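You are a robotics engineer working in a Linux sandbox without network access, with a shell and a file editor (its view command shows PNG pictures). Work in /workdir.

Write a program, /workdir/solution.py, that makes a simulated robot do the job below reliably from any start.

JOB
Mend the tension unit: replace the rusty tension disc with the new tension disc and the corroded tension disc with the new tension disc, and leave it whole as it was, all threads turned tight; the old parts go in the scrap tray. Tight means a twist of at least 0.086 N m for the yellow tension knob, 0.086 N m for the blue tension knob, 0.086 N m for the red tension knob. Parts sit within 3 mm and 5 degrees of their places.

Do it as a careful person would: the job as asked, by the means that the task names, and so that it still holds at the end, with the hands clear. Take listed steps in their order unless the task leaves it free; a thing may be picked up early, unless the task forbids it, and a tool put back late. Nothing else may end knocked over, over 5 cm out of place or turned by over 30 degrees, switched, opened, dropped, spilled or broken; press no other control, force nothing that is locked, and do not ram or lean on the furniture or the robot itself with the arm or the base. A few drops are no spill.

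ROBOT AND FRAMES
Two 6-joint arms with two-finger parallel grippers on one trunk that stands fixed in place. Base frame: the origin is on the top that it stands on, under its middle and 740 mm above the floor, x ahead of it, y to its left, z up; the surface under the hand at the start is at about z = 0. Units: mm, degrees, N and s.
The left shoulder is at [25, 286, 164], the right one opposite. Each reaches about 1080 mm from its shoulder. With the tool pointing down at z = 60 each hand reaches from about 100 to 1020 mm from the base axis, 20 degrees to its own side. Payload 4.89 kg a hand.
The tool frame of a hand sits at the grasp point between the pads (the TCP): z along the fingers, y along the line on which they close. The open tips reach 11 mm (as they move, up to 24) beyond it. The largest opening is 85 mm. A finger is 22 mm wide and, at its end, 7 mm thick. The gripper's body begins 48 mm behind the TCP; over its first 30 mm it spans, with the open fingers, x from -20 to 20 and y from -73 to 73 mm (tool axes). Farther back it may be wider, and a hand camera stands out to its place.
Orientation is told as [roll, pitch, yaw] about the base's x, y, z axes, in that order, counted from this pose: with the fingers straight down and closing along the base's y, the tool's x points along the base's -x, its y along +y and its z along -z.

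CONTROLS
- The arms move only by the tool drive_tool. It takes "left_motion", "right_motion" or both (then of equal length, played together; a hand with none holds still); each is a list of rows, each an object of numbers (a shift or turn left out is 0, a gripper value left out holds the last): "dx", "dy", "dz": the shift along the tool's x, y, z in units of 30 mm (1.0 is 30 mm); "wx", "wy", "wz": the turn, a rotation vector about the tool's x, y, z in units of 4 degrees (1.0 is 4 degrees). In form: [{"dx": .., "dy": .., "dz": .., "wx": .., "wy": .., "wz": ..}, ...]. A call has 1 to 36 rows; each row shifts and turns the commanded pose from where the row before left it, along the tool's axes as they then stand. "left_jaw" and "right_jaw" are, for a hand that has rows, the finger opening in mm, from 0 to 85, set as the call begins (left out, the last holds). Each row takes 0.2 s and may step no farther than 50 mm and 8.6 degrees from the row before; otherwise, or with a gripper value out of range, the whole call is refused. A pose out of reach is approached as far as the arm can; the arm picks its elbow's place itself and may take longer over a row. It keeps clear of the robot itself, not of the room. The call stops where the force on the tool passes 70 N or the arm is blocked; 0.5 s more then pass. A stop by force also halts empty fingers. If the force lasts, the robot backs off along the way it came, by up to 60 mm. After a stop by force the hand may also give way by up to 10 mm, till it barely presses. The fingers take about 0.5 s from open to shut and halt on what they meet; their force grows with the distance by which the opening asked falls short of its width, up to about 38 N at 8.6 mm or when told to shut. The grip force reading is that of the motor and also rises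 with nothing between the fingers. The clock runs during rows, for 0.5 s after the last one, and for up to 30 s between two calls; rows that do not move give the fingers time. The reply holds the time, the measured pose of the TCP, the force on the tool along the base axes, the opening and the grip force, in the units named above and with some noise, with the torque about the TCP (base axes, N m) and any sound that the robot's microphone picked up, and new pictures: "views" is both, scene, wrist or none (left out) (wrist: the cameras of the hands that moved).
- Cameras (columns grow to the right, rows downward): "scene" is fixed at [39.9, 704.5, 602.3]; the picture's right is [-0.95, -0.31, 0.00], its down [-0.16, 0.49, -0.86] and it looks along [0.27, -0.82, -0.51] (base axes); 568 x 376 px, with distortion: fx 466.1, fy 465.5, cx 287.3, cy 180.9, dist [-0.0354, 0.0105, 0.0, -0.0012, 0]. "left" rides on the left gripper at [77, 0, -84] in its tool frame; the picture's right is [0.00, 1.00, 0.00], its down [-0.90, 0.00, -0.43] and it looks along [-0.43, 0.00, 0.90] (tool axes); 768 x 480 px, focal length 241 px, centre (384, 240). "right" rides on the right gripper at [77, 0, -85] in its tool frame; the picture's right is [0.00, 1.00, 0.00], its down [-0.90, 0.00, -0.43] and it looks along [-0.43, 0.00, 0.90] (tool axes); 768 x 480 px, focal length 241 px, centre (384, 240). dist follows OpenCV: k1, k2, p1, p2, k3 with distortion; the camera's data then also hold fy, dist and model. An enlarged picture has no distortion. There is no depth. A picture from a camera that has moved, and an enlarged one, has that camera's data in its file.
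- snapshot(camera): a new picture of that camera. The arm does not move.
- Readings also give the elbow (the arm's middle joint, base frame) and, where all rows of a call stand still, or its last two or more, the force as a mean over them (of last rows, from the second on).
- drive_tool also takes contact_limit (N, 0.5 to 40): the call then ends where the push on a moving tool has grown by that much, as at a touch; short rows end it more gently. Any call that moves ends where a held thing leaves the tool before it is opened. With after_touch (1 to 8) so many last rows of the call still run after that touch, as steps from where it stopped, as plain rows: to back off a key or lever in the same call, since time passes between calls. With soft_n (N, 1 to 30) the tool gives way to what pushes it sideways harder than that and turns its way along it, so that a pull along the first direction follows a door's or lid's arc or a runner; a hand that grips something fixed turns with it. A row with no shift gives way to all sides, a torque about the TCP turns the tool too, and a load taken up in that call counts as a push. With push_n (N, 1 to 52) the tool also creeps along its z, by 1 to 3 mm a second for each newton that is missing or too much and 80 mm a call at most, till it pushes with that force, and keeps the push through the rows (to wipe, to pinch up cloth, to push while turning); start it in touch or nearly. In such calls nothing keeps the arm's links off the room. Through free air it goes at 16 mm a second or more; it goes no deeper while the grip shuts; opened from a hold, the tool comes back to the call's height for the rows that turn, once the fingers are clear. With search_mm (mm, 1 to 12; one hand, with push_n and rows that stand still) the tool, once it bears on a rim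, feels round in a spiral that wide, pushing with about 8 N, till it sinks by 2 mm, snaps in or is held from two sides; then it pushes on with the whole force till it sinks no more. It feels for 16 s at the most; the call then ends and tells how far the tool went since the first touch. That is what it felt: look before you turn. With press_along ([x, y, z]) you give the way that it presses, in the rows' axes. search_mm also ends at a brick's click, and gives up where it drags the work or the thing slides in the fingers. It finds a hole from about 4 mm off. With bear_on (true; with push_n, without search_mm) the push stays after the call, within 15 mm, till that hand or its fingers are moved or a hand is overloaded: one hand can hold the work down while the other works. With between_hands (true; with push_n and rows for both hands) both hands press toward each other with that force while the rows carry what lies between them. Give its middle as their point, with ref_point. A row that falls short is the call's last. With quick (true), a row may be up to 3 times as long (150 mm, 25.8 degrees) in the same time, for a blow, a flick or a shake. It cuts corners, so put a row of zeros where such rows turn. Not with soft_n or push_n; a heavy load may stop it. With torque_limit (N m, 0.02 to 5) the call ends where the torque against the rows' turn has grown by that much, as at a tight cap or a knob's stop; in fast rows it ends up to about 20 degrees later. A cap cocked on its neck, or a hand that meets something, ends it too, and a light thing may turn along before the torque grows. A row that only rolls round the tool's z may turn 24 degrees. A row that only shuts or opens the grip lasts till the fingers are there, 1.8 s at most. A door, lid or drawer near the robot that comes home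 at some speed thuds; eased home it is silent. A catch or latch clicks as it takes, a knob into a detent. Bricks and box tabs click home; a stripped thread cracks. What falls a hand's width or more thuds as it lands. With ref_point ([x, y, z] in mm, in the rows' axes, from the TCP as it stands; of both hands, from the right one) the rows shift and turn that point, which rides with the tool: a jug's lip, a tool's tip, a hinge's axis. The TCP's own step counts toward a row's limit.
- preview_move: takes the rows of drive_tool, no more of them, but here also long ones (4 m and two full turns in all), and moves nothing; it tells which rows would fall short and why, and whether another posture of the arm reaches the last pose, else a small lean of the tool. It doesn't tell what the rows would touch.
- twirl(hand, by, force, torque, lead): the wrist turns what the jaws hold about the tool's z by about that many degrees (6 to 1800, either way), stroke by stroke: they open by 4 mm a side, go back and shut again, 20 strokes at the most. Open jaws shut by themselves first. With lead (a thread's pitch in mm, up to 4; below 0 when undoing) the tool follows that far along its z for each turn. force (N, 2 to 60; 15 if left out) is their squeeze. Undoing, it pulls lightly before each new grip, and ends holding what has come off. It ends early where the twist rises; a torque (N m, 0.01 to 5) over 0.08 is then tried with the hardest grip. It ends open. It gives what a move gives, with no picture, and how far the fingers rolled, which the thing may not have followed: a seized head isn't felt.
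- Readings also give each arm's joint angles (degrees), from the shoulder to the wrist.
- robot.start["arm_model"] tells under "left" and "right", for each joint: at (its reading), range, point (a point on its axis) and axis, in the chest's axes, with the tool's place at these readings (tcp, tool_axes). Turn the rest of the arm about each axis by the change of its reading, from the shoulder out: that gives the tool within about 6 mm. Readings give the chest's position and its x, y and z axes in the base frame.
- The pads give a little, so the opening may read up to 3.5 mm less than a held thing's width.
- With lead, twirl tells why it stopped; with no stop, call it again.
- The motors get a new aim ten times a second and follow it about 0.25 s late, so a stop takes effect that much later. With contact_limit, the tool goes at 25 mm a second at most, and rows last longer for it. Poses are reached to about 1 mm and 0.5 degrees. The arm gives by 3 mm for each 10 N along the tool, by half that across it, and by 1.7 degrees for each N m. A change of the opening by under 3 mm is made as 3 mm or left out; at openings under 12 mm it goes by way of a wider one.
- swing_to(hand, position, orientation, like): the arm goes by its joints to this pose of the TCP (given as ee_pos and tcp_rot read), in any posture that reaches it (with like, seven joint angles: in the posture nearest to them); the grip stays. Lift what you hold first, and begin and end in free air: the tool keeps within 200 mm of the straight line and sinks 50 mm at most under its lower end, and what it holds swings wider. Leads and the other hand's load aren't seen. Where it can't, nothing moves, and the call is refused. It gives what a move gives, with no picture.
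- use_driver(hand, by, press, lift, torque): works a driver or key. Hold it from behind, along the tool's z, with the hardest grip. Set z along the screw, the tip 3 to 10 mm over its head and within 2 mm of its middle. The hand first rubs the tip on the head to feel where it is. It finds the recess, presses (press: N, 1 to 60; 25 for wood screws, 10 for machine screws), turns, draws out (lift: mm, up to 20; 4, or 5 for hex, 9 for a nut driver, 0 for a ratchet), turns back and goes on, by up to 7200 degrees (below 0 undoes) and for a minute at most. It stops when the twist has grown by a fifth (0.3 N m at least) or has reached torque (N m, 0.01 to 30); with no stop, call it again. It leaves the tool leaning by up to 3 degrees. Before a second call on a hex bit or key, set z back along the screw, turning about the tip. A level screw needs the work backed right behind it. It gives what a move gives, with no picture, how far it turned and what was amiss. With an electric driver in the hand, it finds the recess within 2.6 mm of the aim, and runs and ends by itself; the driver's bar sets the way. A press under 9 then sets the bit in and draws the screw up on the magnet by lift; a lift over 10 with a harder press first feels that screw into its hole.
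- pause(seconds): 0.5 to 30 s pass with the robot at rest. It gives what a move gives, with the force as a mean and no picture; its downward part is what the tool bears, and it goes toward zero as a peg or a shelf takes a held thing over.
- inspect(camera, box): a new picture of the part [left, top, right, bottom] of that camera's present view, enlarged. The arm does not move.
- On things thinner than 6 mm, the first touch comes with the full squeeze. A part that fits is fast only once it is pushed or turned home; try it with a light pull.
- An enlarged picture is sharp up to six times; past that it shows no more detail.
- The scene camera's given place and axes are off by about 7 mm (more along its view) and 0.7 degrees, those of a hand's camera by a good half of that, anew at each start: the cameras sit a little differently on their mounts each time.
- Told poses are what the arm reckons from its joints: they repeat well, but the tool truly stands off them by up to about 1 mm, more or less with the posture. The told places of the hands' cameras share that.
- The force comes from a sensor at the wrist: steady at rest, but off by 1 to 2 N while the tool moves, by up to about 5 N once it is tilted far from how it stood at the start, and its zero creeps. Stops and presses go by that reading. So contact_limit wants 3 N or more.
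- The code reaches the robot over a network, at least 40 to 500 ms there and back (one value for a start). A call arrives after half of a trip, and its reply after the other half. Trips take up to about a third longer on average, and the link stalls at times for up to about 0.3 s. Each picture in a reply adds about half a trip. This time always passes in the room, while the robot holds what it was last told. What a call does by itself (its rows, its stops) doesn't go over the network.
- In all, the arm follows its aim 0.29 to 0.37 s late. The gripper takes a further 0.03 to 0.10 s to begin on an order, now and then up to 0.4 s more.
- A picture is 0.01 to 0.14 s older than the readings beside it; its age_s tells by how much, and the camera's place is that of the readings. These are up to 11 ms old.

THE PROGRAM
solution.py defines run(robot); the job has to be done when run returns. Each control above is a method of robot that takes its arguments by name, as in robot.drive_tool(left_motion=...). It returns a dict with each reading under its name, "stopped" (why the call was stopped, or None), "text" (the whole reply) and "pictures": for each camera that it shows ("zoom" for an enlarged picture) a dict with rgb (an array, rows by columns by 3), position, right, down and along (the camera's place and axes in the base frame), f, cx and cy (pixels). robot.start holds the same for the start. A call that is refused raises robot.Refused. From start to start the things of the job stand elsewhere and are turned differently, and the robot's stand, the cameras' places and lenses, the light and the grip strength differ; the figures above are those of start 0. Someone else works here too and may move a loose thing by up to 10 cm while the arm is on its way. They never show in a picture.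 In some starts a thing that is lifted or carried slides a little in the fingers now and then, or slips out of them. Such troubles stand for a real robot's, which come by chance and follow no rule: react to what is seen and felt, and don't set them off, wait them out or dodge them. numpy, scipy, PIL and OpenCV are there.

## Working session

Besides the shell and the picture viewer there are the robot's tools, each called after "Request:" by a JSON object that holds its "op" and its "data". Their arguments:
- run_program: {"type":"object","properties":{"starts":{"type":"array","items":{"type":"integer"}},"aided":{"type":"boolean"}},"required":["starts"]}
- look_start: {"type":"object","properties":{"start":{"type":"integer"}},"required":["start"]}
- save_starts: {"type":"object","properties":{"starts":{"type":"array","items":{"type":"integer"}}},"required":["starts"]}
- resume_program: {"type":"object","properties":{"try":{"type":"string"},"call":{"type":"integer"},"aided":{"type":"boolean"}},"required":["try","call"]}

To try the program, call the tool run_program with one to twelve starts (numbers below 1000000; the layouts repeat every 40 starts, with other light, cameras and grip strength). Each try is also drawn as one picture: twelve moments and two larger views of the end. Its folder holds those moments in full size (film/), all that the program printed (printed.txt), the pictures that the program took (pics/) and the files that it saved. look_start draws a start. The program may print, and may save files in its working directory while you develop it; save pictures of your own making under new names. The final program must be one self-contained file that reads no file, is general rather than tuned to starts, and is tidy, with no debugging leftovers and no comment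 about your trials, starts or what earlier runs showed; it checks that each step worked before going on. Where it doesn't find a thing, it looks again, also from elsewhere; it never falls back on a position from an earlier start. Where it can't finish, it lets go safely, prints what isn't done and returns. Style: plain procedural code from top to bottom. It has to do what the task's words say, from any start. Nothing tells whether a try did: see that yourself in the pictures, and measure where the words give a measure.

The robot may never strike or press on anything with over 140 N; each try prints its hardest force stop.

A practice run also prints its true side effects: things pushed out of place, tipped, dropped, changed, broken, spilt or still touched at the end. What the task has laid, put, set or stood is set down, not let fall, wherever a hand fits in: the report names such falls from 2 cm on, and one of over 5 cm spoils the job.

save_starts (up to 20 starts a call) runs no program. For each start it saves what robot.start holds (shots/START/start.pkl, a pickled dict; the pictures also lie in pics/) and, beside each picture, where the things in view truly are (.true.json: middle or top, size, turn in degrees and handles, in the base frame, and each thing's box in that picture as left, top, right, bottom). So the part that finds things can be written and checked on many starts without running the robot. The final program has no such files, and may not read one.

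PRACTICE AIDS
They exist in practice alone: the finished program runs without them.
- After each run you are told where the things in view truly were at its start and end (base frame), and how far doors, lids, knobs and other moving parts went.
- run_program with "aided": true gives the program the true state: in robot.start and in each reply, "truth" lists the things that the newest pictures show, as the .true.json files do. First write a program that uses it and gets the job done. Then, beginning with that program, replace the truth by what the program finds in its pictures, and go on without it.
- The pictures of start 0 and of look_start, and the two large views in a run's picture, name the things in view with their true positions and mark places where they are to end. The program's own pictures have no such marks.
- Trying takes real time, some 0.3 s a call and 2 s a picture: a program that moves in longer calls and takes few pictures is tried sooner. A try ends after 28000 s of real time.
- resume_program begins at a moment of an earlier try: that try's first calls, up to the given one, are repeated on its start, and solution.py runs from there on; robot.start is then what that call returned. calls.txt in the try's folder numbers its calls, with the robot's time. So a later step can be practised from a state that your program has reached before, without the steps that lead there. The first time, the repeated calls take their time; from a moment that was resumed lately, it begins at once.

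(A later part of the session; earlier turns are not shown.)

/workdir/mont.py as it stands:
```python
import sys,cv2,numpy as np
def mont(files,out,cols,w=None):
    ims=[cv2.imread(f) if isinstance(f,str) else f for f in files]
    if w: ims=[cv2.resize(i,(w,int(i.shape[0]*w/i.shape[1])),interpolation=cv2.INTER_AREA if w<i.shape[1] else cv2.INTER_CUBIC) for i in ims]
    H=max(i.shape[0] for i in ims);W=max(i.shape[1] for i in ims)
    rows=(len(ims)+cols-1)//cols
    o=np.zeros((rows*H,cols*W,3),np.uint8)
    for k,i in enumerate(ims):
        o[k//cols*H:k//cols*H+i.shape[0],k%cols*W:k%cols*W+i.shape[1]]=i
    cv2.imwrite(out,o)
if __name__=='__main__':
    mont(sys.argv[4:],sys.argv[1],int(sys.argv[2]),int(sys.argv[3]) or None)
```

Request:
{"op": "run_program", "data": {"starts": [1,2,3,4,6,8,9,10,11,12,14,20], "aided": true}}

```text
start 1: the program ran to its end; ended at 1282 s after 767 calls; force stops 0; side effects: none; picture: runs/020_start1/film.png
truly, at the start (base frame, mm): tension disc middle [420.0, -210.0, 23.0], turned -90.0 degrees; tension disc middle [320.0, 25.0, 59.0], turned -90.0 degrees; tension spring middle [320.0, 25.0, 70.0], turned -90.0 degrees; tension disc middle [320.0, -40.0, 55.0], turned -90.0 degrees; tension disc middle [320.0, -40.0, 59.0], turned -90.0 degrees; tension spring middle [320.0, -40.0, 70.0], turned -90.0 degrees; tension disc middle [420.0, -280.0, 23.0], turned -90.0 degrees; tension disc middle [320.0, -105.0, 59.0], turned -90.0 degrees; tension spring middle [320.0, -105.0, 70.0], turned -90.0 degrees; yellow tension knob middle [320.0, 25.0, 87.0], turned -90.0 degrees; blue tension knob middle [320.0, -40.0, 87.0], turned -90.0 degrees; red tension knob middle [320.0, -105.0, 87.0],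 turned -90.0 degrees; rusty tension disc middle [320.0, 25.0, 55.0], turned -90.0 degrees; corroded tension disc middle [320.0, -105.0, 55.0], turned -90.0 degrees; tray top [340.0, 175.0, 13.0], turned 0.0 degrees; tension unit leaflet middle [631.0, 27.0, 133.0], turned -91.0 degrees
truly, at the end (base frame, mm): tension disc middle [320.0, 25.0, 55.0], turned -90.0 degrees; tension disc middle [321.0, 25.0, 59.0], turned -132.0 degrees; tension spring middle [320.0, 25.0, 70.0], turned -90.0 degrees; tension disc middle [320.0, -40.0, 55.0], turned -90.0 degrees; tension disc middle [320.0, -40.0, 59.0], turned -90.0 degrees; tension spring middle [320.0, -40.0, 70.0], turned -90.0 degrees; tension disc middle [320.0, -105.0, 55.0], turned -90.0 degrees; tension disc middle [320.0, -104.0, 59.0], turned -110.0 degrees; tension spring middle [320.0, -105.0, 70.0], turned -110.0 degrees; yellow tension knob middle [320.0, 25.0, 87.0], turned 135.0 degrees; blue tension knob middle [320.0, -40.0, 87.0], turned -98.0 degrees; red tension knob middle [320.0, -105.0, 87.0], turned 157.0 degrees; rusty tension disc middle [331.0, 175.0, 15.0], turned -90.0 degrees; corroded tension disc middle [327.0, 175.0, 19.0], turned -90.0 degrees; tray top [340.0, 175.0, 13.0], turned 0.0 degrees; tension bracket middle [320.0, -40.0, 50.0], turned -90.0 degrees
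The rusty disc lies in the scrap tray.
Looking again: the yellow post's upper disc has slipped out of the fingers.
Looking again: the yellow knob has slipped out of the fingers.
The yellow knob holds a twist of 0.17 N m.
Looking again: the red post's spring has slipped out of the fingers.
The corroded disc lies in the scrap tray.
Looking again: the new disc has slipped out of the fingers.
Looking again: the new disc has slipped out of the fingers.
Looking again: the red knob has slipped out of the fingers.
The red knob holds a twist of 0.17 N m.
The blue knob holds a twist of 0.17 N m.
The tension unit is mended.

start 2: the program ran to its end; ended at 1951 s after 987 calls; force stops 0; side effects: none; picture: runs/020_start2/film.png
truly, at the start (base frame, mm): tension disc middle [420.0, -110.0, 23.0], turned -90.0 degrees; tension disc middle [320.0, 125.0, 59.0], turned -90.0 degrees; tension spring middle [320.0, 125.0, 70.0], turned -90.0 degrees; tension disc middle [320.0, 60.0, 55.0], turned -90.0 degrees; tension disc middle [320.0, 60.0, 59.0], turned -90.0 degrees; tension spring middle [320.0, 60.0, 70.0], turned -90.0 degrees; tension disc middle [420.0, -180.0, 23.0], turned -90.0 degrees; tension disc middle [320.0, -5.0, 59.0], turned -90.0 degrees; tension spring middle [320.0, -5.0, 70.0], turned -90.0 degrees; yellow tension knob middle [320.0, 125.0, 87.0], turned -90.0 degrees; blue tension knob middle [320.0, 60.0, 87.0], turned -90.0 degrees; red tension knob middle [320.0, -5.0, 87.0], turned -90.0 degrees; rusty tension disc middle [320.0, 125.0, 55.0], turned -90.0 degrees; corroded tension disc middle [320.0, -5.0, 55.0], turned -90.0 degrees; tray top [340.0, 275.0, 13.0], turned 0.0 degrees; tension unit leaflet middle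 [627.0, -17.0, 133.0], turned -87.0 degrees
truly, at the end (base frame, mm): tension disc middle [319.0, 125.0, 55.0], turned -90.0 degrees; tension disc middle [319.0, 125.0, 59.0], turned -167.0 degrees; tension spring middle [320.0, 125.0, 70.0], turned -90.0 degrees; tension disc middle [320.0, 60.0, 55.0], turned -90.0 degrees; tension disc middle [320.0, 60.0, 59.0], turned -90.0 degrees; tension spring middle [320.0, 60.0, 70.0], turned -90.0 degrees; tension disc middle [420.0, -180.0, 23.0], turned -90.0 degrees; tension disc middle [320.0, -5.0, 59.0], turned -90.0 degrees; tension spring middle [319.0, -5.0, 70.0], turned -90.0 degrees; yellow tension knob middle [320.0, 125.0, 87.0], turned -110.0 degrees; blue tension knob middle [320.0, 60.0, 87.0], turned -90.0 degrees; red tension knob middle [433.0, 60.0, 17.0], turned 148.0 degrees; rusty tension disc middle [452.0, 211.0, 15.0], turned -160.0 degrees; corroded tension disc middle [320.0, -5.0, 55.0], turned -90.0 degrees; tray top [419.0, 200.0, 13.0], turned -87.0 degrees; tension bracket middle [320.0, 60.0, 50.0], turned -90.0 degrees
Looking again: the yellow knob has slipped out of the fingers.
Looking again: the yellow post's spring has slipped out of the fingers.
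The rusty disc lies in the scrap tray.
Looking again: the new disc has slipped out of the fingers.
Looking again: the yellow post's upper disc has slipped out of the fingers.
Looking again: the yellow post's upper disc has slipped out of the fingers.
Looking again: the yellow post's spring has slipped out of the fingers.
The yellow knob holds a twist of 0.17 N m.
Looking again: the red post's spring has slipped out of the fingers.
Looking again: the red post's spring could not be gripped.
Looking again: the red post's spring could not be gripped.
Looking again: the red post's spring could not be gripped.
Looking again: the red post's spring could not be gripped.
Looking again: the red post's spring could not be gripped.
Looking again: the red post's spring has slipped out of the fingers.
Looking again: the red post's spring could not be gripped.
Looking again: the red post's spring could not be gripped.
Looking again: the red post's spring could not be gripped.
Looking again: the red post's spring could not be gripped.
Looking again: the red post's spring could not be gripped.
Stopped: the red post's spring was lost again and again. Not done: replacing the corroded disc, checking that all knobs are tight.

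start 3: the program ran to its end; ended at 898 s after 552 calls; force stops 0; side effects: none; picture: runs/020_start3/film.png
truly, at the start (base frame, mm): tension disc middle [420.0, -110.0, 23.0], turned -90.0 degrees; tension disc middle [320.0, 125.0, 59.0], turned -90.0 degrees; tension spring middle [320.0, 125.0, 70.0], turned -90.0 degrees; tension disc middle [320.0, 60.0, 55.0], turned -90.0 degrees; tension disc middle [320.0, 60.0, 59.0], turned -90.0 degrees; tension spring middle [320.0, 60.0, 70.0], turned -90.0 degrees; tension disc middle [420.0, -180.0, 23.0], turned -90.0 degrees; tension disc middle [320.0, -5.0, 59.0], turned -90.0 degrees; tension spring middle [320.0, -5.0, 70.0], turned -90.0 degrees; yellow tension knob middle [320.0, 125.0, 87.0], turned -90.0 degrees; blue tension knob middle [320.0, 60.0, 87.0], turned -90.0 degrees; red tension knob middle [320.0, -5.0, 87.0], turned -90.0 degrees; rusty tension disc middle [320.0, 125.0, 55.0], turned -90.0 degrees; corroded tension disc middle [320.0, -5.0, 55.0], turned -90.0 degrees; tray top [340.0, 275.0, 13.0], turned 0.0 degrees; tension unit leaflet middle [632.0, 130.0, 133.0], turned -89.0 degrees
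truly, at the end (base frame, mm): tension disc middle [320.0, 124.0, 55.0], turned -90.0 degrees; tension disc middle [320.0, 124.0, 59.0], turned -90.0 degrees; tension spring middle [320.0, 124.0, 70.0], turned -90.0 degrees; tension disc middle [320.0, 60.0, 55.0], turned -90.0 degrees; tension disc middle [320.0, 60.0, 59.0], turned -90.0 degrees; tension spring middle [320.0, 60.0, 70.0], turned -90.0 degrees; tension disc middle [420.0, -180.0, 23.0], turned -90.0 degrees; tension disc middle [431.0, 2.0, 11.0], turned -90.0 degrees; tension spring middle [431.0, 118.0, 18.0], turned -90.0 degrees; yellow tension knob middle [320.0, 125.0, 87.0], turned 127.0 degrees; blue tension knob middle [320.0, 60.0, 87.0], turned -90.0 degrees; red tension knob middle [433.0, 60.0, 17.0], turned 146.0 degrees; rusty tension disc middle [333.0, 275.0, 15.0], turned -90.0 degrees; corroded tension disc middle [331.0, 275.0, 19.0], turned -90.0 degrees; tray top [340.0, 275.0, 13.0], turned 0.0 degrees; tension bracket middle [320.0, 60.0, 50.0], turned -90.0 degrees
Looking again: the yellow post's spring has slipped out of the fingers.
Looking again: the yellow post's upper disc has slipped out of the fingers.
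The rusty disc lies in the scrap tray.
Looking again: the new disc has slipped out of the fingers.
The yellow knob holds a twist of 0.17 N m.
Looking again: the red post's spring has slipped out of the fingers.
Looking again: the corroded disc is not where it was put.
Stopped: the corroded disc was not found again. Not done: replacing the corroded disc, checking that all knobs are tight.

start 4: the program ran to its end; ended at 1764 s after 1064 calls; force stops 0; side effects: none; picture: runs/020_start4/film.png
truly, at the start (base frame, mm): tension disc middle [370.0, -210.0, 23.0], turned -90.0 degrees; tension disc middle [270.0, 25.0, 59.0], turned -90.0 degrees; tension spring middle [270.0, 25.0, 70.0], turned -90.0 degrees; tension disc middle [270.0, -40.0, 55.0], turned -90.0 degrees; tension disc middle [270.0, -40.0, 59.0], turned -90.0 degrees; tension spring middle [270.0, -40.0, 70.0], turned -90.0 degrees; tension disc middle [370.0, -280.0, 23.0], turned -90.0 degrees; tension disc middle [270.0, -105.0, 59.0], turned -90.0 degrees; tension spring middle [270.0, -105.0, 70.0], turned -90.0 degrees; yellow tension knob middle [270.0, 25.0, 87.0], turned -90.0 degrees; blue tension knob middle [270.0, -40.0, 87.0], turned -90.0 degrees; red tension knob middle [270.0, -105.0, 87.0], turned -90.0 degrees; rusty tension disc middle [270.0, 25.0, 55.0], turned -90.0 degrees; corroded tension disc middle [270.0, -105.0, 55.0], turned -90.0 degrees; tray top [290.0, 175.0, 13.0], turned 0.0 degrees; tension unit leaflet middle [584.0, 41.0, 133.0], turned -89.0 degrees
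truly, at the end (base frame, mm): tension disc middle [269.0, 25.0, 55.0], turned -90.0 degrees; tension disc middle [270.0, 24.0, 59.0], turned -90.0 degrees; tension spring middle [270.0, 24.0, 70.0], turned -90.0 degrees; tension disc middle [270.0, -41.0, 55.0], turned -90.0 degrees; tension disc middle [270.0, -41.0, 59.0], turned -90.0 degrees; tension spring middle [270.0, -41.0, 70.0], turned -90.0 degrees; tension disc middle [270.0, -105.0, 55.0], turned -90.0 degrees; tension disc middle [270.0, -105.0, 59.0], turned -90.0 degrees; tension spring middle [326.0, -6.0, 18.0], turned -153.0 degrees; yellow tension knob middle [269.0, 24.0, 87.0], turned 128.0 degrees; blue tension knob middle [270.0, -41.0, 87.0], turned -90.0 degrees; red tension knob middle [383.0, -40.0, 17.0], turned -56.0 degrees; rusty tension disc middle [281.0, 174.0, 15.0], turned -90.0 degrees; corroded tension disc middle [280.0, 174.0, 19.0], turned -99.0 degrees; tray top [290.0, 175.0, 13.0], turned 0.0 degrees; tension bracket middle [270.0, -41.0, 50.0], turned -90.0 degrees
Looking again: the yellow post's upper disc has slipped out of the fingers.
The rusty disc lies in the scrap tray.
Looking again: the yellow post's upper disc has slipped out of the fingers.
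Looking again: the yellow post's spring has slipped out of the fingers.
Looking again: the yellow post's spring could not be gripped.
The yellow knob holds a twist of 0.17 N m.
Looking again: the red knob has slipped out of the fingers.
Looking again: the red post's spring has slipped out of the fingers.
Looking again: the corroded disc has slipped out of the fingers.
The corroded disc lies in the scrap tray.
Looking again: the red post's spring has slipped out of the fingers.
Looking again: the red post's spring could not be gripped.
Looking again: the red post's spring could not be gripped.
Looking again: the red post's spring could not be gripped.
Looking again: the red post's spring could not be gripped.
Looking again: the red post's spring could not be gripped.
Looking again: the red post's spring could not be gripped.
Looking again: the red post's spring could not be gripped.
Looking again: the red post's spring could not be gripped.
Looking again: the red post's spring could not be gripped.
Looking again: the red post's spring could not be gripped.
Looking again: the red post's spring could not be gripped.
Stopped: the red post's spring was lost again and again. Not done: replacing the corroded disc, checking that all knobs are tight.

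start 6: the program ran to its end; ended at 776 s after 475 calls; force stops 0; side effects: none; picture: runs/020_start6/film.png
truly, at the start (base frame, mm): tension disc middle [320.0, -160.0, 23.0], turned -90.0 degrees; tension disc middle [220.0, 75.0, 59.0], turned -90.0 degrees; tension spring middle [220.0, 75.0, 70.0], turned -90.0 degrees; tension disc middle [220.0, 10.0, 55.0], turned -90.0 degrees; tension disc middle [220.0, 10.0, 59.0], turned -90.0 degrees; tension spring middle [220.0, 10.0, 70.0], turned -90.0 degrees; tension disc middle [320.0, -230.0, 23.0], turned -90.0 degrees; tension disc middle [220.0, -55.0, 59.0], turned -90.0 degrees; tension spring middle [220.0, -55.0, 70.0], turned -90.0 degrees; yellow tension knob middle [220.0, 75.0, 87.0], turned -90.0 degrees; blue tension knob middle [220.0, 10.0, 87.0], turned -90.0 degrees; red tension knob middle [220.0, -55.0, 87.0], turned -90.0 degrees; rusty tension disc middle [220.0, 75.0, 55.0], turned -90.0 degrees; tray top [240.0, 225.0, 13.0], turned 0.0 degrees; tension unit leaflet middle [541.0, 21.0, 133.0], turned -90.0 degrees; scrap tray middle [240.0, 225.0, 20.0], turned 0.0 degrees
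truly, at the end (base frame, mm): tension disc middle [219.0, 75.0, 55.0], turned -90.0 degrees; tension disc middle [219.0, 75.0, 59.0], turned -110.0 degrees; tension spring middle [220.0, 76.0, 70.0], turned -59.0 degrees; tension disc middle [220.0, 10.0, 55.0], turned -90.0 degrees; tension disc middle [220.0, 10.0, 59.0], turned -90.0 degrees; tension spring middle [220.0, 10.0, 70.0], turned -90.0 degrees; tension disc middle [320.0, -230.0, 23.0], turned -90.0 degrees; tension disc middle [220.0, -55.0, 59.0], turned -90.0 degrees; tension spring middle [220.0, -55.0, 70.0], turned -90.0 degrees; yellow tension knob middle [220.0, 75.0, 87.0], turned 29.0 degrees; blue tension knob middle [220.0, 10.0, 87.0], turned -90.0 degrees; red tension knob middle [220.0, -55.0, 87.0], turned -90.0 degrees; rusty tension disc middle [232.0, 226.0, 15.0], turned 90.0 degrees; corroded tension disc middle [220.0, -55.0, 55.0], turned -90.0 degrees; tray top [240.0, 225.0, 13.0], turned 0.0 degrees; tension bracket middle [220.0, 10.0, 50.0], turned -90.0 degrees
Looking again: the yellow knob has slipped out of the fingers.
Looking again: the yellow post's spring has slipped out of the fingers.
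Looking again: the yellow post's upper disc has slipped out of the fingers.
Looking again: the rusty disc has slipped out of the fingers.
The rusty disc lies in the scrap tray.
Looking again: the yellow post's spring has slipped out of the fingers.
Looking again: the yellow knob has slipped out of the fingers.
Stopped: the yellow knob would not go onto its post. Not done: replacing the rusty disc, replacing the corroded disc, checking that all knobs are tight.

start 8: the program ran to its end; ended at 852 s after 508 calls; force stops 0; side effects: none; picture: runs/020_start8/film.png
truly, at the start (base frame, mm): tension disc middle [320.0, -160.0, 23.0], turned -90.0 degrees; tension disc middle [220.0, 75.0, 59.0], turned -90.0 degrees; tension spring middle [220.0, 75.0, 70.0], turned -90.0 degrees; tension disc middle [220.0, 10.0, 55.0], turned -90.0 degrees; tension disc middle [220.0, 10.0, 59.0], turned -90.0 degrees; tension spring middle [220.0, 10.0, 70.0], turned -90.0 degrees; tension disc middle [320.0, -230.0, 23.0], turned -90.0 degrees; tension disc middle [220.0, -55.0, 59.0], turned -90.0 degrees; tension spring middle [220.0, -55.0, 70.0], turned -90.0 degrees; yellow tension knob middle [220.0, 75.0, 87.0], turned -90.0 degrees; blue tension knob middle [220.0, 10.0, 87.0], turned -90.0 degrees; red tension knob middle [220.0, -55.0, 87.0], turned -90.0 degrees; rusty tension disc middle [220.0, 75.0, 55.0], turned -90.0 degrees; tray top [240.0, 225.0, 13.0], turned 0.0 degrees; tension unit leaflet middle [520.0, 82.0, 133.0], turned -88.0 degrees; scrap tray middle [240.0, 225.0, 20.0], turned 0.0 degrees
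truly, at the end (base frame, mm): tension disc middle [320.0, -160.0, 23.0], turned -90.0 degrees; tension disc middle [219.0, 74.0, 59.0], turned -90.0 degrees; tension spring middle [219.0, 75.0, 70.0], turned -90.0 degrees; tension disc middle [219.0, 10.0, 55.0], turned -90.0 degrees; tension disc middle [219.0, 10.0, 59.0], turned -90.0 degrees; tension spring middle [219.0, 10.0, 70.0], turned -90.0 degrees; tension disc middle [320.0, -230.0, 23.0], turned -90.0 degrees; tension disc middle [220.0, -55.0, 59.0], turned -90.0 degrees; tension spring middle [220.0, -55.0, 70.0], turned -90.0 degrees; yellow tension knob middle [333.0, 11.0, 17.0], turned -14.0 degrees; blue tension knob middle [219.0, 10.0, 87.0], turned -90.0 degrees; red tension knob middle [220.0, -55.0, 87.0], turned -90.0 degrees; rusty tension disc middle [219.0, 74.0, 55.0], turned -90.0 degrees; corroded tension disc middle [220.0, -55.0, 55.0], turned -90.0 degrees; tray top [190.0, 264.0, 13.0], turned 41.0 degrees; scrap tray middle [190.0, 264.0, 20.0], turned 41.0 degrees
Looking again: the yellow knob has slipped out of the fingers.
Looking again: the yellow post's spring has slipped out of the fingers.
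Looking again: the yellow post's spring could not be gripped.
Looking again: the yellow post's spring could not be gripped.
Looking again: the yellow post's spring could not be gripped.
Looking again: the yellow post's spring could not be gripped.
Looking again: the yellow post's spring could not be gripped.
Looking again: the yellow post's spring could not be gripped.
Looking again: the yellow post's spring could not be gripped.
Looking again: the yellow post's spring could not be gripped.
Looking again: the yellow post's spring could not be gripped.
Looking again: the yellow post's spring could not be gripped.
Looking again: the yellow post's spring could not be gripped.
Stopped: the right hand did not reach [111. 240. 135.] (out of reach). Not done: replacing the rusty disc, replacing the corroded disc, checking that all knobs are tight.

start 9: the program ran to its end; ended at 1008 s after 602 calls; force stops 0; side effects: none; picture: runs/020_start9/film.png
truly, at the start (base frame, mm): tension disc middle [420.0, -60.0, 23.0], turned -90.0 degrees; tension disc middle [320.0, 175.0, 59.0], turned -90.0 degrees; tension spring middle [320.0, 175.0, 70.0], turned -90.0 degrees; tension disc middle [320.0, 110.0, 55.0], turned -90.0 degrees; tension disc middle [320.0, 110.0, 59.0], turned -90.0 degrees; tension spring middle [320.0, 110.0, 70.0], turned -90.0 degrees; tension disc middle [420.0, -130.0, 23.0], turned -90.0 degrees; tension disc middle [320.0, 45.0, 59.0], turned -90.0 degrees; tension spring middle [320.0, 45.0, 70.0], turned -90.0 degrees; yellow tension knob middle [320.0, 175.0, 87.0], turned -90.0 degrees; blue tension knob middle [320.0, 110.0, 87.0], turned -90.0 degrees; red tension knob middle [320.0, 45.0, 87.0], turned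 -90.0 degrees; rusty tension disc middle [320.0, 175.0, 55.0], turned -90.0 degrees; corroded tension disc middle [320.0, 45.0, 55.0], turned -90.0 degrees; tray top [340.0, 325.0, 13.0], turned 0.0 degrees; tension unit leaflet middle [619.0, 96.0, 133.0], turned -90.0 degrees
truly, at the end (base frame, mm): tension disc middle [320.0, 175.0, 55.0], turned -90.0 degrees; tension disc middle [320.0, 175.0, 59.0], turned -101.0 degrees; tension spring middle [321.0, 175.0, 70.0], turned -90.0 degrees; tension disc middle [320.0, 110.0, 55.0], turned -90.0 degrees; tension disc middle [320.0, 110.0, 59.0], turned -90.0 degrees; tension spring middle [320.0, 110.0, 70.0], turned -90.0 degrees; tension disc middle [420.0, -130.0, 23.0], turned -90.0 degrees; tension disc middle [431.0, 169.0, 11.0], turned -90.0 degrees; tension spring middle [432.0, 52.0, 18.0], turned -90.0 degrees; yellow tension knob middle [320.0, 175.0, 87.0], turned 123.0 degrees; blue tension knob middle [320.0, 110.0, 87.0], turned -90.0 degrees; red tension knob middle [432.0, 111.0, 17.0], turned 141.0 degrees; rusty tension disc middle [333.0, 325.0, 15.0], turned -90.0 degrees; corroded tension disc middle [329.0, 325.0, 19.0], turned -90.0 degrees; tray top [340.0, 325.0, 13.0], turned 0.0 degrees; scrap tray middle [340.0, 325.0, 20.0], turned 0.0 degrees
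Looking again: the yellow post's spring has slipped out of the fingers.
The rusty disc lies in the scrap tray.
Looking again: the yellow post's upper disc has slipped out of the fingers.
Looking again: the yellow post's spring has slipped out of the fingers.
The yellow knob holds a twist of 0.17 N m.
Looking again: the red post's spring has slipped out of the fingers.
Looking again: the red post's upper disc has slipped out of the fingers.
Looking again: the corroded disc has slipped out of the fingers.
Stopped: the corroded disc could not be laid in the scrap tray. Not done: replacing the corroded disc, checking that all knobs are tight.

start 10: the program ran to its end; ended at 362 s after 243 calls; force stops 0; side effects: none; picture: runs/020_start10/film.png
truly, at the start (base frame, mm): tension disc middle [320.0, -110.0, 23.0], turned -90.0 degrees; tension disc middle [220.0, 125.0, 59.0], turned -90.0 degrees; tension spring middle [220.0, 125.0, 70.0], turned -90.0 degrees; tension disc middle [220.0, 60.0, 55.0], turned -90.0 degrees; tension disc middle [220.0, 60.0, 59.0], turned -90.0 degrees; tension spring middle [220.0, 60.0, 70.0], turned -90.0 degrees; tension disc middle [320.0, -180.0, 23.0], turned -90.0 degrees; tension disc middle [220.0, -5.0, 59.0], turned -90.0 degrees; tension spring middle [220.0, -5.0, 70.0], turned -90.0 degrees; yellow tension knob middle [220.0, 125.0, 87.0], turned -90.0 degrees; blue tension knob middle [220.0, 60.0, 87.0], turned -90.0 degrees; red tension knob middle [220.0, -5.0, 87.0], turned -90.0 degrees; rusty tension disc middle [220.0, 125.0, 55.0], turned -90.0 degrees; tray top [240.0, 275.0, 13.0], turned 0.0 degrees; tension unit leaflet middle [537.0, 34.0, 133.0], turned -93.0 degrees
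truly, at the end (base frame, mm): tension disc middle [320.0, -110.0, 23.0], turned -90.0 degrees; tension disc middle [220.0, 125.0, 59.0], turned -90.0 degrees; tension spring middle [220.0, 125.0, 70.0], turned -90.0 degrees; tension disc middle [220.0, 60.0, 55.0], turned -90.0 degrees; tension disc middle [220.0, 60.0, 59.0], turned -90.0 degrees; tension spring middle [220.0, 60.0, 70.0], turned -90.0 degrees; tension disc middle [320.0, -180.0, 23.0], turned -90.0 degrees; tension disc middle [220.0, -5.0, 59.0], turned -90.0 degrees; tension spring middle [220.0, -5.0, 70.0], turned -90.0 degrees; yellow tension knob middle [334.0, 61.0, 17.0], turned 127.0 degrees; blue tension knob middle [220.0, 60.0, 87.0], turned -90.0 degrees; red tension knob middle [220.0, -5.0, 87.0], turned -90.0 degrees; rusty tension disc middle [220.0, 125.0, 55.0], turned -90.0 degrees; corroded tension disc middle [220.0, -5.0, 55.0], turned -90.0 degrees; tray top [240.0, 273.0, 13.0], turned 0.0 degrees; scrap tray middle [240.0, 273.0, 20.0], turned 0.0 degrees
Looking again: the yellow post's spring has slipped out of the fingers.
Looking again: the yellow post's spring could not be gripped.
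Looking again: the yellow post's spring could not be gripped.
Stopped: the right hand did not reach [165. 280. 135.] (out of reach). Not done: replacing the rusty disc, replacing the corroded disc, checking that all knobs are tight.

start 11: the program ran to its end; ended at 288 s after 188 calls; force stops 0; side effects: none; picture: runs/020_start11/film.png
truly, at the start (base frame, mm): tension disc middle [320.0, -160.0, 23.0], turned -90.0 degrees; tension disc middle [220.0, 75.0, 59.0], turned -90.0 degrees; tension spring middle [220.0, 75.0, 70.0], turned -90.0 degrees; tension disc middle [220.0, 10.0, 55.0], turned -90.0 degrees; tension disc middle [220.0, 10.0, 59.0], turned -90.0 degrees; tension spring middle [220.0, 10.0, 70.0], turned -90.0 degrees; tension disc middle [320.0, -230.0, 23.0], turned -90.0 degrees; tension disc middle [220.0, -55.0, 59.0], turned -90.0 degrees; tension spring middle [220.0, -55.0, 70.0], turned -90.0 degrees; yellow tension knob middle [220.0, 75.0, 87.0], turned -90.0 degrees; blue tension knob middle [220.0, 10.0, 87.0], turned -90.0 degrees; red tension knob middle [220.0, -55.0, 87.0], turned -90.0 degrees; tray top [240.0, 225.0, 13.0], turned 0.0 degrees; tension unit leaflet middle [540.0, 30.0, 133.0], turned -88.0 degrees
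truly, at the end (base frame, mm): tension disc middle [320.0, -160.0, 23.0], turned -90.0 degrees; tension disc middle [424.0, 121.0, 2.0], turned -107.0 degrees; tension spring middle [332.0, -48.0, 18.0], turned -90.0 degrees; tension disc middle [220.0, 10.0, 59.0], turned -90.0 degrees; tension spring middle [220.0, 10.0, 70.0], turned -90.0 degrees; tension disc middle [320.0, -230.0, 23.0], turned -90.0 degrees; tension disc middle [220.0, -55.0, 59.0], turned -90.0 degrees; tension spring middle [220.0, -55.0, 70.0], turned -90.0 degrees; yellow tension knob middle [334.0, 10.0, 17.0], turned 122.0 degrees; blue tension knob middle [220.0, 10.0, 87.0], turned -90.0 degrees; red tension knob middle [220.0, -55.0, 87.0], turned -90.0 degrees; rusty tension disc middle [220.0, 75.0, 55.0], turned -94.0 degrees; corroded tension disc middle [220.0, -55.0, 55.0], turned -90.0 degrees; tray top [240.0, 225.0, 13.0], turned 0.0 degrees; tension bracket middle [220.0, 10.0, 50.0], turned -90.0 degrees; repair board middle [260.0, 10.0, 15.0], turned -90.0 degrees
Looking again: the yellow post's upper disc has slipped out of the fingers.
Stopped: the yellow post's upper disc was not found again. Not done: replacing the rusty disc, replacing the corroded disc, checking that all knobs are tight.

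start 12: the program ran to its end; ended at 544 s after 313 calls; force stops 0; side effects: none; picture: runs/020_start12/film.png
truly, at the start (base frame, mm): tension disc middle [320.0, -160.0, 23.0], turned -90.0 degrees; tension disc middle [220.0, 75.0, 59.0], turned -90.0 degrees; tension disc middle [220.0, 10.0, 59.0], turned -90.0 degrees; tension disc middle [320.0, -230.0, 23.0], turned -90.0 degrees; tension disc middle [220.0, -55.0, 59.0], turned -90.0 degrees; yellow tension knob middle [220.0, 75.0, 87.0], turned -90.0 degrees; blue tension knob middle [220.0, 10.0, 87.0], turned -90.0 degrees; red tension knob middle [220.0, -55.0, 87.0], turned -90.0 degrees; tray top [240.0, 225.0, 13.0], turned 0.0 degrees; tension unit leaflet middle [519.0, 38.0, 133.0], turned -89.0 degrees; scrap tray middle [240.0, 225.0, 20.0], turned 0.0 degrees; repair board middle [260.0, 10.0, 15.0], turned -90.0 degrees
truly, at the end (base frame, mm): tension disc middle [220.0, 75.0, 55.0], turned -89.0 degrees; tension disc middle [409.0, 96.0, 7.0], turned 12.0 degrees; tension spring middle [332.0, -47.0, 18.0], turned -90.0 degrees; tension disc middle [220.0, 10.0, 59.0], turned -90.0 degrees; tension spring middle [220.0, 10.0, 70.0], turned -90.0 degrees; tension disc middle [320.0, -230.0, 23.0], turned -90.0 degrees; tension disc middle [220.0, -55.0, 59.0], turned -90.0 degrees; tension spring middle [220.0, -55.0, 70.0], turned -90.0 degrees; yellow tension knob middle [333.0, 11.0, 17.0], turned 131.0 degrees; blue tension knob middle [220.0, 10.0, 87.0], turned -90.0 degrees; red tension knob middle [220.0, -55.0, 87.0], turned -90.0 degrees; rusty tension disc middle [233.0, 225.0, 15.0], turned -104.0 degrees; corroded tension disc middle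 [220.0, -55.0, 55.0], turned -90.0 degrees; tray top [240.0, 225.0, 13.0], turned 0.0 degrees; tension bracket middle [220.0, 10.0, 50.0], turned -90.0 degrees; repair board middle [260.0, 10.0, 15.0], turned -90.0 degrees
Looking again: the yellow post's spring has slipped out of the fingers.
Looking again: the rusty disc has slipped out of the fingers.
The rusty disc lies in the scrap tray.
Looking again: the yellow post's upper disc has slipped out of the fingers.
Stopped: the yellow post's upper disc was not found again. Not done: replacing the rusty disc, replacing the corroded disc, checking that all knobs are tight.

start 14: the program ran to its end; ended at 778 s after 483 calls; force stops 0; side effects: none; picture: runs/020_start14/film.png
truly, at the start (base frame, mm): tension disc middle [420.0, -110.0, 23.0], turned -90.0 degrees; tension disc middle [320.0, 125.0, 59.0], turned -90.0 degrees; tension spring middle [320.0, 125.0, 70.0], turned -90.0 degrees; tension disc middle [320.0, 60.0, 55.0], turned -90.0 degrees; tension disc middle [320.0, 60.0, 59.0], turned -90.0 degrees; tension spring middle [320.0, 60.0, 70.0], turned -90.0 degrees; tension disc middle [420.0, -180.0, 23.0], turned -90.0 degrees; tension disc middle [320.0, -5.0, 59.0], turned -90.0 degrees; tension spring middle [320.0, -5.0, 70.0], turned -90.0 degrees; yellow tension knob middle [320.0, 125.0, 87.0], turned -90.0 degrees; blue tension knob middle [320.0, 60.0, 87.0], turned -90.0 degrees; red tension knob middle [320.0, -5.0, 87.0], turned -90.0 degrees; rusty tension disc middle [320.0, 125.0, 55.0], turned -90.0 degrees; corroded tension disc middle [320.0, -5.0, 55.0], turned -90.0 degrees; tray top [340.0, 275.0, 13.0], turned 0.0 degrees; tension unit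 leaflet middle [618.0, -2.0, 133.0], turned -89.0 degrees
truly, at the end (base frame, mm): tension disc middle [420.0, -110.0, 23.0], turned -90.0 degrees; tension disc middle [320.0, 125.0, 59.0], turned -90.0 degrees; tension spring middle [321.0, 125.0, 70.0], turned -90.0 degrees; tension disc middle [320.0, 60.0, 55.0], turned -90.0 degrees; tension disc middle [320.0, 60.0, 59.0], turned -90.0 degrees; tension spring middle [320.0, 60.0, 70.0], turned -90.0 degrees; tension disc middle [420.0, -180.0, 23.0], turned -90.0 degrees; tension disc middle [320.0, -5.0, 59.0], turned -90.0 degrees; tension spring middle [320.0, -5.0, 70.0], turned -90.0 degrees; yellow tension knob middle [434.0, 60.0, 17.0], turned 134.0 degrees; blue tension knob middle [320.0, 60.0, 87.0], turned -90.0 degrees; red tension knob middle [320.0, -5.0, 87.0], turned -90.0 degrees; rusty tension disc middle [320.0, 125.0, 55.0], turned -90.0 degrees; corroded tension disc middle [320.0, -5.0, 55.0], turned -90.0 degrees; tray top [368.0, 248.0, 13.0], turned -31.0 degrees; scrap tray middle [368.0, 248.0, 20.0], turned -31.0 degrees
Looking again: the yellow post's spring has slipped out of the fingers.
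Looking again: the yellow post's spring could not be gripped.
Looking again: the yellow post's spring could not be gripped.
Looking again: the yellow post's spring could not be gripped.
Looking again: the yellow post's spring could not be gripped.
Looking again: the yellow post's spring could not be gripped.
Looking again: the yellow post's spring could not be gripped.
Looking again: the yellow post's spring could not be gripped.
Looking again: the yellow post's spring could not be gripped.
Looking again: the yellow post's spring could not be gripped.
Looking again: the yellow post's spring could not be gripped.
Looking again: the yellow post's spring could not be gripped.
Stopped: the yellow post's spring was lost again and again. Not done: replacing the rusty disc, replacing the corroded disc, checking that all knobs are tight.

start 20: the program ran to its end; ended at 967 s after 614 calls; force stops 0; side effects: none; picture: runs/020_start20/film.png
truly, at the start (base frame, mm): tension disc middle [370.0, -260.0, 23.0], turned -90.0 degrees; tension disc middle [270.0, -25.0, 59.0], turned -90.0 degrees; tension spring middle [270.0, -25.0, 70.0], turned -90.0 degrees; tension disc middle [270.0, -90.0, 55.0], turned -90.0 degrees; tension disc middle [270.0, -90.0, 59.0], turned -90.0 degrees; tension spring middle [270.0, -90.0, 70.0], turned -90.0 degrees; tension disc middle [370.0, -330.0, 23.0], turned -90.0 degrees; tension disc middle [270.0, -155.0, 59.0], turned -90.0 degrees; tension spring middle [270.0, -155.0, 70.0], turned -90.0 degrees; yellow tension knob middle [270.0, -25.0, 87.0], turned -90.0 degrees; blue tension knob middle [270.0, -90.0, 87.0], turned -90.0 degrees; red tension knob middle [270.0, -155.0, 87.0], turned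 -90.0 degrees; rusty tension disc middle [270.0, -25.0, 55.0], turned -90.0 degrees; corroded tension disc middle [270.0, -155.0, 55.0], turned -90.0 degrees; tray top [290.0, 125.0, 13.0], turned 0.0 degrees; tension unit leaflet middle [586.0, -62.0, 133.0], turned -91.0 degrees
truly, at the end (base frame, mm): tension disc middle [270.0, -25.0, 55.0], turned -90.0 degrees; tension disc middle [269.0, -25.0, 59.0], turned -110.0 degrees; tension spring middle [270.0, -25.0, 70.0], turned -90.0 degrees; tension disc middle [270.0, -90.0, 55.0], turned -90.0 degrees; tension disc middle [270.0, -90.0, 59.0], turned -90.0 degrees; tension spring middle [270.0, -90.0, 70.0], turned -90.0 degrees; tension disc middle [370.0, -330.0, 23.0], turned -90.0 degrees; tension disc middle [381.0, -31.0, 11.0], turned -90.0 degrees; tension spring middle [385.0, -148.0, 18.0], turned -90.0 degrees; yellow tension knob middle [270.0, -25.0, 87.0], turned -102.0 degrees; blue tension knob middle [270.0, -90.0, 87.0], turned -90.0 degrees; red tension knob middle [383.0, -89.0, 17.0], turned 160.0 degrees; rusty tension disc middle [284.0, 126.0, 15.0], turned -90.0 degrees; corroded tension disc middle [277.0, 125.0, 19.0], turned -90.0 degrees; tray top [290.0, 125.0, 13.0], turned 0.0 degrees; tension bracket middle [270.0, -90.0, 50.0], turned -90.0 degrees
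Looking again: the yellow knob has slipped out of the fingers.
Looking again: the yellow post's spring has slipped out of the fingers.
The rusty disc lies in the scrap tray.
Looking again: the yellow post's spring has slipped out of the fingers.
The yellow knob holds a twist of 0.17 N m.
Looking again: the red post's spring has slipped out of the fingers.
Looking again: the corroded disc has slipped out of the fingers.
Looking again: the corroded disc is not where it was put.
Stopped: the corroded disc was not found again. Not done: replacing the corroded disc, checking that all knobs are tight.
```

```bash
cd /workdir; show(){ awk -v p="$2" 'index($0,p)&&!f{f=1} f' runs/020_start$1/log.txt | grep -v "locate(" | head -n $3 | sed -e 's/^ *//' -e 's/, offset=[^}]*}/}/' | cut -c1-190; }; for s in 8 14 10; do echo "=== $s"; show $s "FORCED DROP yellow post's spring" 22; done
```

```text
=== 8
FORCED DROP yellow post's spring [-0. 65.] 135.5
. #165 t=239.6 [248.8, 75.0, 135.2] [0.1, 0.0, 0.0] F [0.3, 0.5, 0.1] gap 7.2 
! park Lost("the yellow post's spring has slipped out of the fingers")
> find_again({name=yellow post's spring, top=[248.92, 74.76, 125.54], axis=[0.0, 0.0, 1.0]}) t=239.6
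> places_like({name=yellow post's spring, top=[248.92, 74.76, 125.54], axis=[0.0, 0.0, 1.0]}, [248.92, 74.76, 9.15], 120, 128) t=240.6
places_like() = [[185.32, 171.56, 27.15], [214.92, 171.56, 27.15], [234.12, 171.56, 27.15]]
> pinpoint(spring, [185.32, 171.56, 27.15]) t=240.6
locate_lying(view#170, [185.32, 171.56, 21.15], 10) = {top=[185.22, 172.93, 21.15], axis=[-0.06, -1.0, -0.0], score=0.395}
locate_lying(view#172, [185.32, 171.56, 21.15], 10) = {top=[193.75, 168.05, 21.15], axis=[-0.0, -1.0, -0.0], score=0.367}
locate_lying(view#174, [185.32, 171.56, 21.15], 10) = {top=[193.78, 171.69, 21.15], axis=[-0.01, -1.0, -0.0], score=0.434}
pinpoint() = {top=[193.73, 170.31, 27.15], axis=[-0.01, -1.0, -0.0]}
> pick({name=yellow post's spring, top=[193.73, 170.31, 27.15], axis=[-0.01, -1.0, -0.0]}) t=251.0
roomiest_roll({name=yellow post's spring, top=[193.73, 170.31, 27.15], axis=[-0.01, -1.0, -0.0]}, 37.139, []) = -90
. #180 t=266.3 [194.3, 170.0, 54.4] [0.0, 0.1, 89.9] F [0.0, -0.2, 1.1] gap 27.9 stopped in row 7 (right hand): 
roomiest_roll({name=yellow post's spring, top=[193.73, 170.31, 27.15], axis=[-0.01, -1.0, -0.0]}, 37.139, [-90]) = 0
. #194 t=288.2 [194.1, 170.3, 37.1] [-0.2, 0.0, 0.1] F [-0.1, 0.4, 0.3] gap 8.4 
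. #195 t=289.7 [194.1, 170.3, 37.1] [-0.2, 0.0, 0.1] F [0.2, 0.1, -0.2] gap 28.5 
! pick Lost("the yellow post's spring could not be gripped")
> find_again({name=yellow post's spring, top=[193.73, 170.31, 27.15], axis=[-0.01, -1.0, -0.0]}) t=289.7
> places_like({name=yellow post's spring, top=[193.73, 170.31, 27.15], axis=[-0.01, -1.0, -0.0]}, [193.73, 170.31, 9.15], 120, 128) t=293.8
places_like() = [[165.73, 203.91, 27.15], [166.13, 259.51, 27.15], [165.73, 245.91, 27.15]]
> pinpoint(spring, [165.73, 203.91, 27.15]) t=293.8
=== 14
FORCED DROP yellow post's spring [-0. 65.] 135.1
. #147 t=201.5 [350.6, 125.4, 135.2] [0.1, 0.3, -0.1] F [-0.7, -0.5, 0.1] gap 7.2 
! park Lost("the yellow post's spring has slipped out of the fingers")
> find_again({name=yellow post's spring, top=[351.04, 125.28, 125.25], axis=[0.0, 0.0, 1.0]}) t=201.5
> places_like({name=yellow post's spring, top=[351.04, 125.28, 125.25], axis=[0.0, 0.0, 1.0]}, [351.04, 125.28, 9.14], 120, 128) t=203.0
places_like() = [[353.84, 220.08, 27.14], [318.24, 220.88, 27.14], [302.64, 220.48, 27.14]]
> pinpoint(spring, [353.84, 220.08, 27.14]) t=203.0
locate_lying(view#152, [353.84, 220.08, 21.14], 10) = {top=[356.68, 222.23, 21.14], axis=[-0.01, -1.0, -0.0], score=0.349}
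locate_lying(view#154, [353.84, 220.08, 21.14], 10) = {top=[357.72, 217.21, 21.14], axis=[-0.0, -1.0, -0.0], score=0.357}
pinpoint() = {top=[355.77, 219.95, 27.14], axis=[-0.0, -1.0, -0.0]}
> pick({name=yellow post's spring, top=[355.77, 219.95, 27.14], axis=[-0.0, -1.0, -0.0]}) t=209.1
roomiest_roll({name=yellow post's spring, top=[355.77, 219.95, 27.14], axis=[-0.0, -1.0, -0.0]}, 37.129, []) = -90
. #158 t=218.9 [355.5, 220.4, 54.6] [0.1, 0.0, 89.9] F [0.3, 0.0, 2.1] gap 28.5 stopped in row 7 (right hand): 
roomiest_roll({name=yellow post's spring, top=[355.77, 219.95, 27.14], axis=[-0.0, -1.0, -0.0]}, 37.129, [-90]) = 0
. #164 t=232.7 [355.4, 220.2, 37.2] [0.1, -0.1, 0.4] F [0.2, -0.2, 0.9] gap 8.8 
. #165 t=234.2 [355.4, 220.2, 37.2] [0.1, -0.1, 0.4] F [-0.1, -0.6, 0.7] gap 28.0 
! pick Lost("the yellow post's spring could not be gripped")
> find_again({name=yellow post's spring, top=[355.77, 219.95, 27.14], axis=[-0.0, -1.0, -0.0]}) t=234.2
> places_like({name=yellow post's spring, top=[355.77, 219.95, 27.14], axis=[-0.0, -1.0, -0.0]}, [355.77, 219.95, 9.14], 120, 128) t=238.2
places_like() = [[317.77, 219.55, 27.14], [302.17, 219.55, 27.14], [376.57, 327.15, 27.14]]
> pinpoint(spring, [317.77, 219.55, 27.14]) t=238.2
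locate_lying(view#171, [317.77, 219.55, 21.14], 10) = {top=[319.12, 218.86, 21.14], axis=[0.0, -1.0, 0.0], score=0.372}
=== 10
FORCED DROP yellow post's spring [ 0. 65.] 112.1
. #157 t=222.6 [220.3, 124.7, 134.6] [0.0, -0.1, -0.1] F [-0.1, -0.1, -0.1] gap 7.2 
! park Lost("the yellow post's spring has slipped out of the fingers")
> find_again({name=yellow post's spring, top=[220.23, 124.78, 125.05], axis=[0.0, 0.0, 1.0]}) t=222.6
> pinpoint(spring, [219.73, 124.47, 79.05]) t=222.6
locate_lying(view#160, [219.73, 124.47, 73.05], 10) = None
locate_lying(view#162, [219.73, 124.47, 73.05], 10) = {top=[211.78, 134.52, 73.05], axis=[0.66, -0.75, 0.0], score=0.308}
> places_like({name=yellow post's spring, top=[220.23, 124.78, 125.05], axis=[0.0, 0.0, 1.0]}, [220.23, 124.78, 8.95], 120, 128) t=236.6
places_like() = [[197.43, 220.38, 26.95], [186.63, 220.78, 26.95], [273.83, 220.38, 26.95]]
> pinpoint(spring, [197.43, 220.38, 26.95]) t=236.6
locate_lying(view#169, [197.43, 220.38, 20.95], 10) = {top=[194.67, 221.81, 20.95], axis=[0.03, 1.0, 0.0], score=0.403}
locate_lying(view#171, [197.43, 220.38, 20.95], 10) = {top=[196.75, 216.61, 20.95], axis=[0.0, -1.0, 0.0], score=0.388}
locate_lying(view#173, [197.43, 220.38, 20.95], 10) = {top=[202.79, 220.64, 20.95], axis=[-0.01, -1.0, -0.0], score=0.444}
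> pinpoint(spring, [186.63, 220.78, 26.95]) t=246.5
locate_lying(view#176, [186.63, 220.78, 20.95], 10) = {top=[187.07, 221.96, 20.95], axis=[-0.05, -1.0, -0.0], score=0.413}
locate_lying(view#178, [186.63, 220.78, 20.95], 10) = {top=[195.16, 216.91, 20.95], axis=[-0.0, -1.0, -0.0], score=0.370}
locate_lying(view#180, [186.63, 220.78, 20.95], 10) = {top=[195.33, 220.69, 20.95], axis=[-0.01, -1.0, -0.0], score=0.433}
pinpoint() = {top=[195.23, 219.24, 26.95], axis=[-0.0, -1.0, -0.0]}
> pick({name=yellow post's spring, top=[195.23, 219.24, 26.95], axis=[-0.0, -1.0, -0.0]}) t=259.3
roomiest_roll({name=yellow post's spring, top=[195.23, 219.24, 26.95], axis=[-0.0, -1.0, -0.0]}, 36.938, []) = -90
. #186 t=274.6 [195.1, 220.1, 54.2] [0.1, 0.1, 90.0] F [-0.7, -0.6, 1.6] gap 28.4 stopped in row 7 (right hand): 
roomiest_roll({name=yellow post's spring, top=[195.23, 219.24, 26.95], axis=[-0.0, -1.0, -0.0]}, 36.938, [-90]) = 0
```

```bash
cd /workdir; show(){ awk -v p="$2" 'index($0,p)&&!f{f=1} f' runs/020_start$1/log.txt | grep -v "locate(" | head -n $3 | sed -e 's/^ *//' -e 's/, offset=[^}]*}/}/' -e 's/name=//' | cut -c1-170; }; echo "=== 6"; tail -n 150 runs/020_start6/log.txt | awk '/FORCED DROP yellow knob/{f=1} f' | grep -v "locate(" | sed -e 's/^ *//' -e 's/, offset=[^}]*}/}/' | cut -c1-150 | head -24; echo "=== 4"; awk '/FORCED DROP red post.s spring/{n++} n==2' runs/020_start4/log.txt | grep -v "locate(" | sed -e 's/^ *//' -e 's/, offset=[^}]*}/}/' | cut -c1-170 | head -16; grep -n "scrap(" runs/020_start3/log.txt | cut -c1-100; grep -A4 "> scrap" runs/020_start3/log.txt | grep -i "tray_in\|set_down" | cut -c1-160
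```

```text
=== 6
FORCED DROP yellow knob [75. 65.] 112.8
. #404 t=670.5 [293.8, 75.9, 135.6] [0.1, 0.1, 0.2] F [1.5, -0.2, -1.0] gap 15.6 
! thread_on Lost('the yellow knob has slipped out of the fingers')
> find_again({name=yellow knob, top=[294.2, 76.08, 124.84], axis=[0.0, 0.0, 1.0]}) t=670.5
> places_like({name=yellow knob, top=[294.2, 76.08, 124.84], axis=[0.0, 0.0, 1.0]}, [294.2, 76.08, 9.54], 120, 128) t=672.4
places_like() = [[289.0, 67.28, 37.54]]
> pinpoint(knob, [289.0, 67.28, 37.54]) t=672.4
pinpoint() = {top=[292.93, 66.48, 25.9], axis=[0.04, -0.04, 1.0]}
> pick({name=yellow knob, top=[292.93, 66.48, 25.9], axis=[0.04, -0.04, 1.0]}) t=679.0
roomiest_roll({name=yellow knob, top=[292.93, 66.48, 25.9], axis=[0.04, -0.04, 1.0]}, 36.718, []) = 20
. #418 t=694.4 [293.3, 66.8, 36.9] [0.0, -0.2, -19.9] F [1.0, -0.7, -0.4] gap 24.7 
> thread_on({name=yellow knob, top=[292.93, 66.48, 25.9], axis=[0.04, -0.04, 1.0]}) t=694.4
> look_in_hand({name=yellow knob, top=[292.93, 66.48, 25.9], axis=[0.04, -0.04, 1.0]}) t=702.6
look_in_hand() = True
> look_in_hand({name=yellow knob, top=[292.93, 66.48, 25.9], axis=[0.04, -0.04, 1.0]}) t=716.3
look_in_hand() = True
> look_in_hand({name=yellow knob, top=[292.93, 66.48, 25.9], axis=[0.04, -0.04, 1.0]}) t=730.0
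look_in_hand() = True
> look_in_hand({name=yellow knob, top=[292.93, 66.48, 25.9], axis=[0.04, -0.04, 1.0]}) t=741.6
look_in_hand() = True
> look_in_hand({name=yellow knob, top=[292.93, 66.48, 25.9], axis=[0.04, -0.04, 1.0]}) t=753.0
look_in_hand() = True
! thread_on Trouble('the yellow knob would not go onto its post')
! replace_disc Trouble('the yellow knob would not go onto its post')
=== 4
FORCED DROP red post's spring [97. 12.] 66.9
. #686 t=1102.3 [357.6, -59.2, 66.9] [0.1, 0.0, 0.0] F [1.2, 0.7, 0.8] gap 6.7 
! thread_on Lost("the red post's spring has slipped out of the fingers")
> find_again({name=red post's spring, top=[357.2, -59.25, 57.14], axis=[0.0, 0.0, 1.0]}) t=1102.3
> places_like({name=red post's spring, top=[357.2, -59.25, 57.14], axis=[0.0, 0.0, 1.0]}, [357.2, -59.25, 9.24], 120, 128) t=1105.5
places_like() = [[325.6, -6.05, 27.24], [441.6, -169.65, 27.24], [440.8, -152.05, 27.24]]
> pinpoint(spring, [325.6, -6.05, 27.24]) t=1105.5
pinpoint() = {top=[325.31, -6.02, 27.27], axis=[-0.0, -0.01, -1.0]}
> pick({name=red post's spring, top=[325.31, -6.02, 27.27], axis=[-0.0, -0.01, -1.0]}) t=1111.6
roomiest_roll({name=red post's spring, top=[325.31, -6.02, 27.27], axis=[-0.0, -0.01, -1.0]}, 37.255, []) = -30
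. #703 t=1126.4 [325.3, -5.3, 54.3] [0.0, -0.1, 30.2] F [0.3, 0.6, 1.2] gap 27.5 stopped in row 6 (right hand): 
roomiest_roll({name=red post's spring, top=[325.31, -6.02, 27.27], axis=[-0.0, -0.01, -1.0]}, 37.255, [-30]) = 30
. #710 t=1139.1 [325.9, -5.6, 54.5] [-0.2, -0.1, -30.2] F [0.7, 0.4, 1.7] gap 27.5 stopped in row 7 (right hand): 
roomiest_roll({name=red post's spring, top=[325.31, -6.02, 27.27], axis=[-0.0, -0.01, -1.0]}, 37.255, [-30, 30]) = -70
. #716 t=1150.1 [324.5, -5.7, 62.6] [0.0, -0.1, 69.9] F [0.6, 0.8, 1.7] gap 27.5 stopped in row 3 (right hand): 
roomiest_roll({name=red post's spring, top=[325.31, -6.02, 27.27], axis=[-0.0, -0.01, -1.0]}, 37.255, [-30, 30, -70]) = 70
152:  > scrap({name=rusty disc, top=[320.25, 124.92, 57.24], axis=[0.0, 0.0, 1.0], offset=[0.38, -0.
325:  > scrap({name=corroded disc, top=[320.83, -5.16, 56.94], axis=[0.0, 0.0, 1.0], offset=[-0.24, 
    tray_in(view#226) = {place=[336.83, 275.0, 31.35], long=143.563, short=109.816, angle=179.788}
    > set_down({name=rusty disc, top=[320.25, 124.92, 57.24], axis=[0.0, 0.0, 1.0], offset=[0.38, -0.18, 16.35]}, [332.83, 275.02, 13.35]) t=336.0
    tray_in(view#521) = {place=[334.63, 275.01, 31.35], long=138.208, short=109.655, angle=179.793}
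    > set_down({name=corroded disc, top=[320.83, -5.16, 56.94], axis=[0.0, 0.0, 1.0], offset=[-0.24, -0.14, 15.55]}, [330.63, 275.02, 13.35]) t=861.0
```

```bash
cd /workdir; n3=$(grep -A2 "> scrap" runs/020_start3/log.txt | grep -o "tray_in(view#[0-9]*" | head -1 | grep -o "[0-9]*$"); n4=$(grep -A2 "> scrap" runs/020_start3/log.txt | grep -o "tray_in(view#[0-9]*" | tail -1 | grep -o "[0-9]*$"); d=runs/020_start10; python3 mont.py v/a.png 3 512 $d/v0160.jpg $d/v0162.jpg $d/v0164.jpg runs/020_start3/v$(printf %04d $n3).jpg runs/020_start3/v$(printf %04d $n4).jpg $d/v0169.jpg
```

```text
(no output)
```

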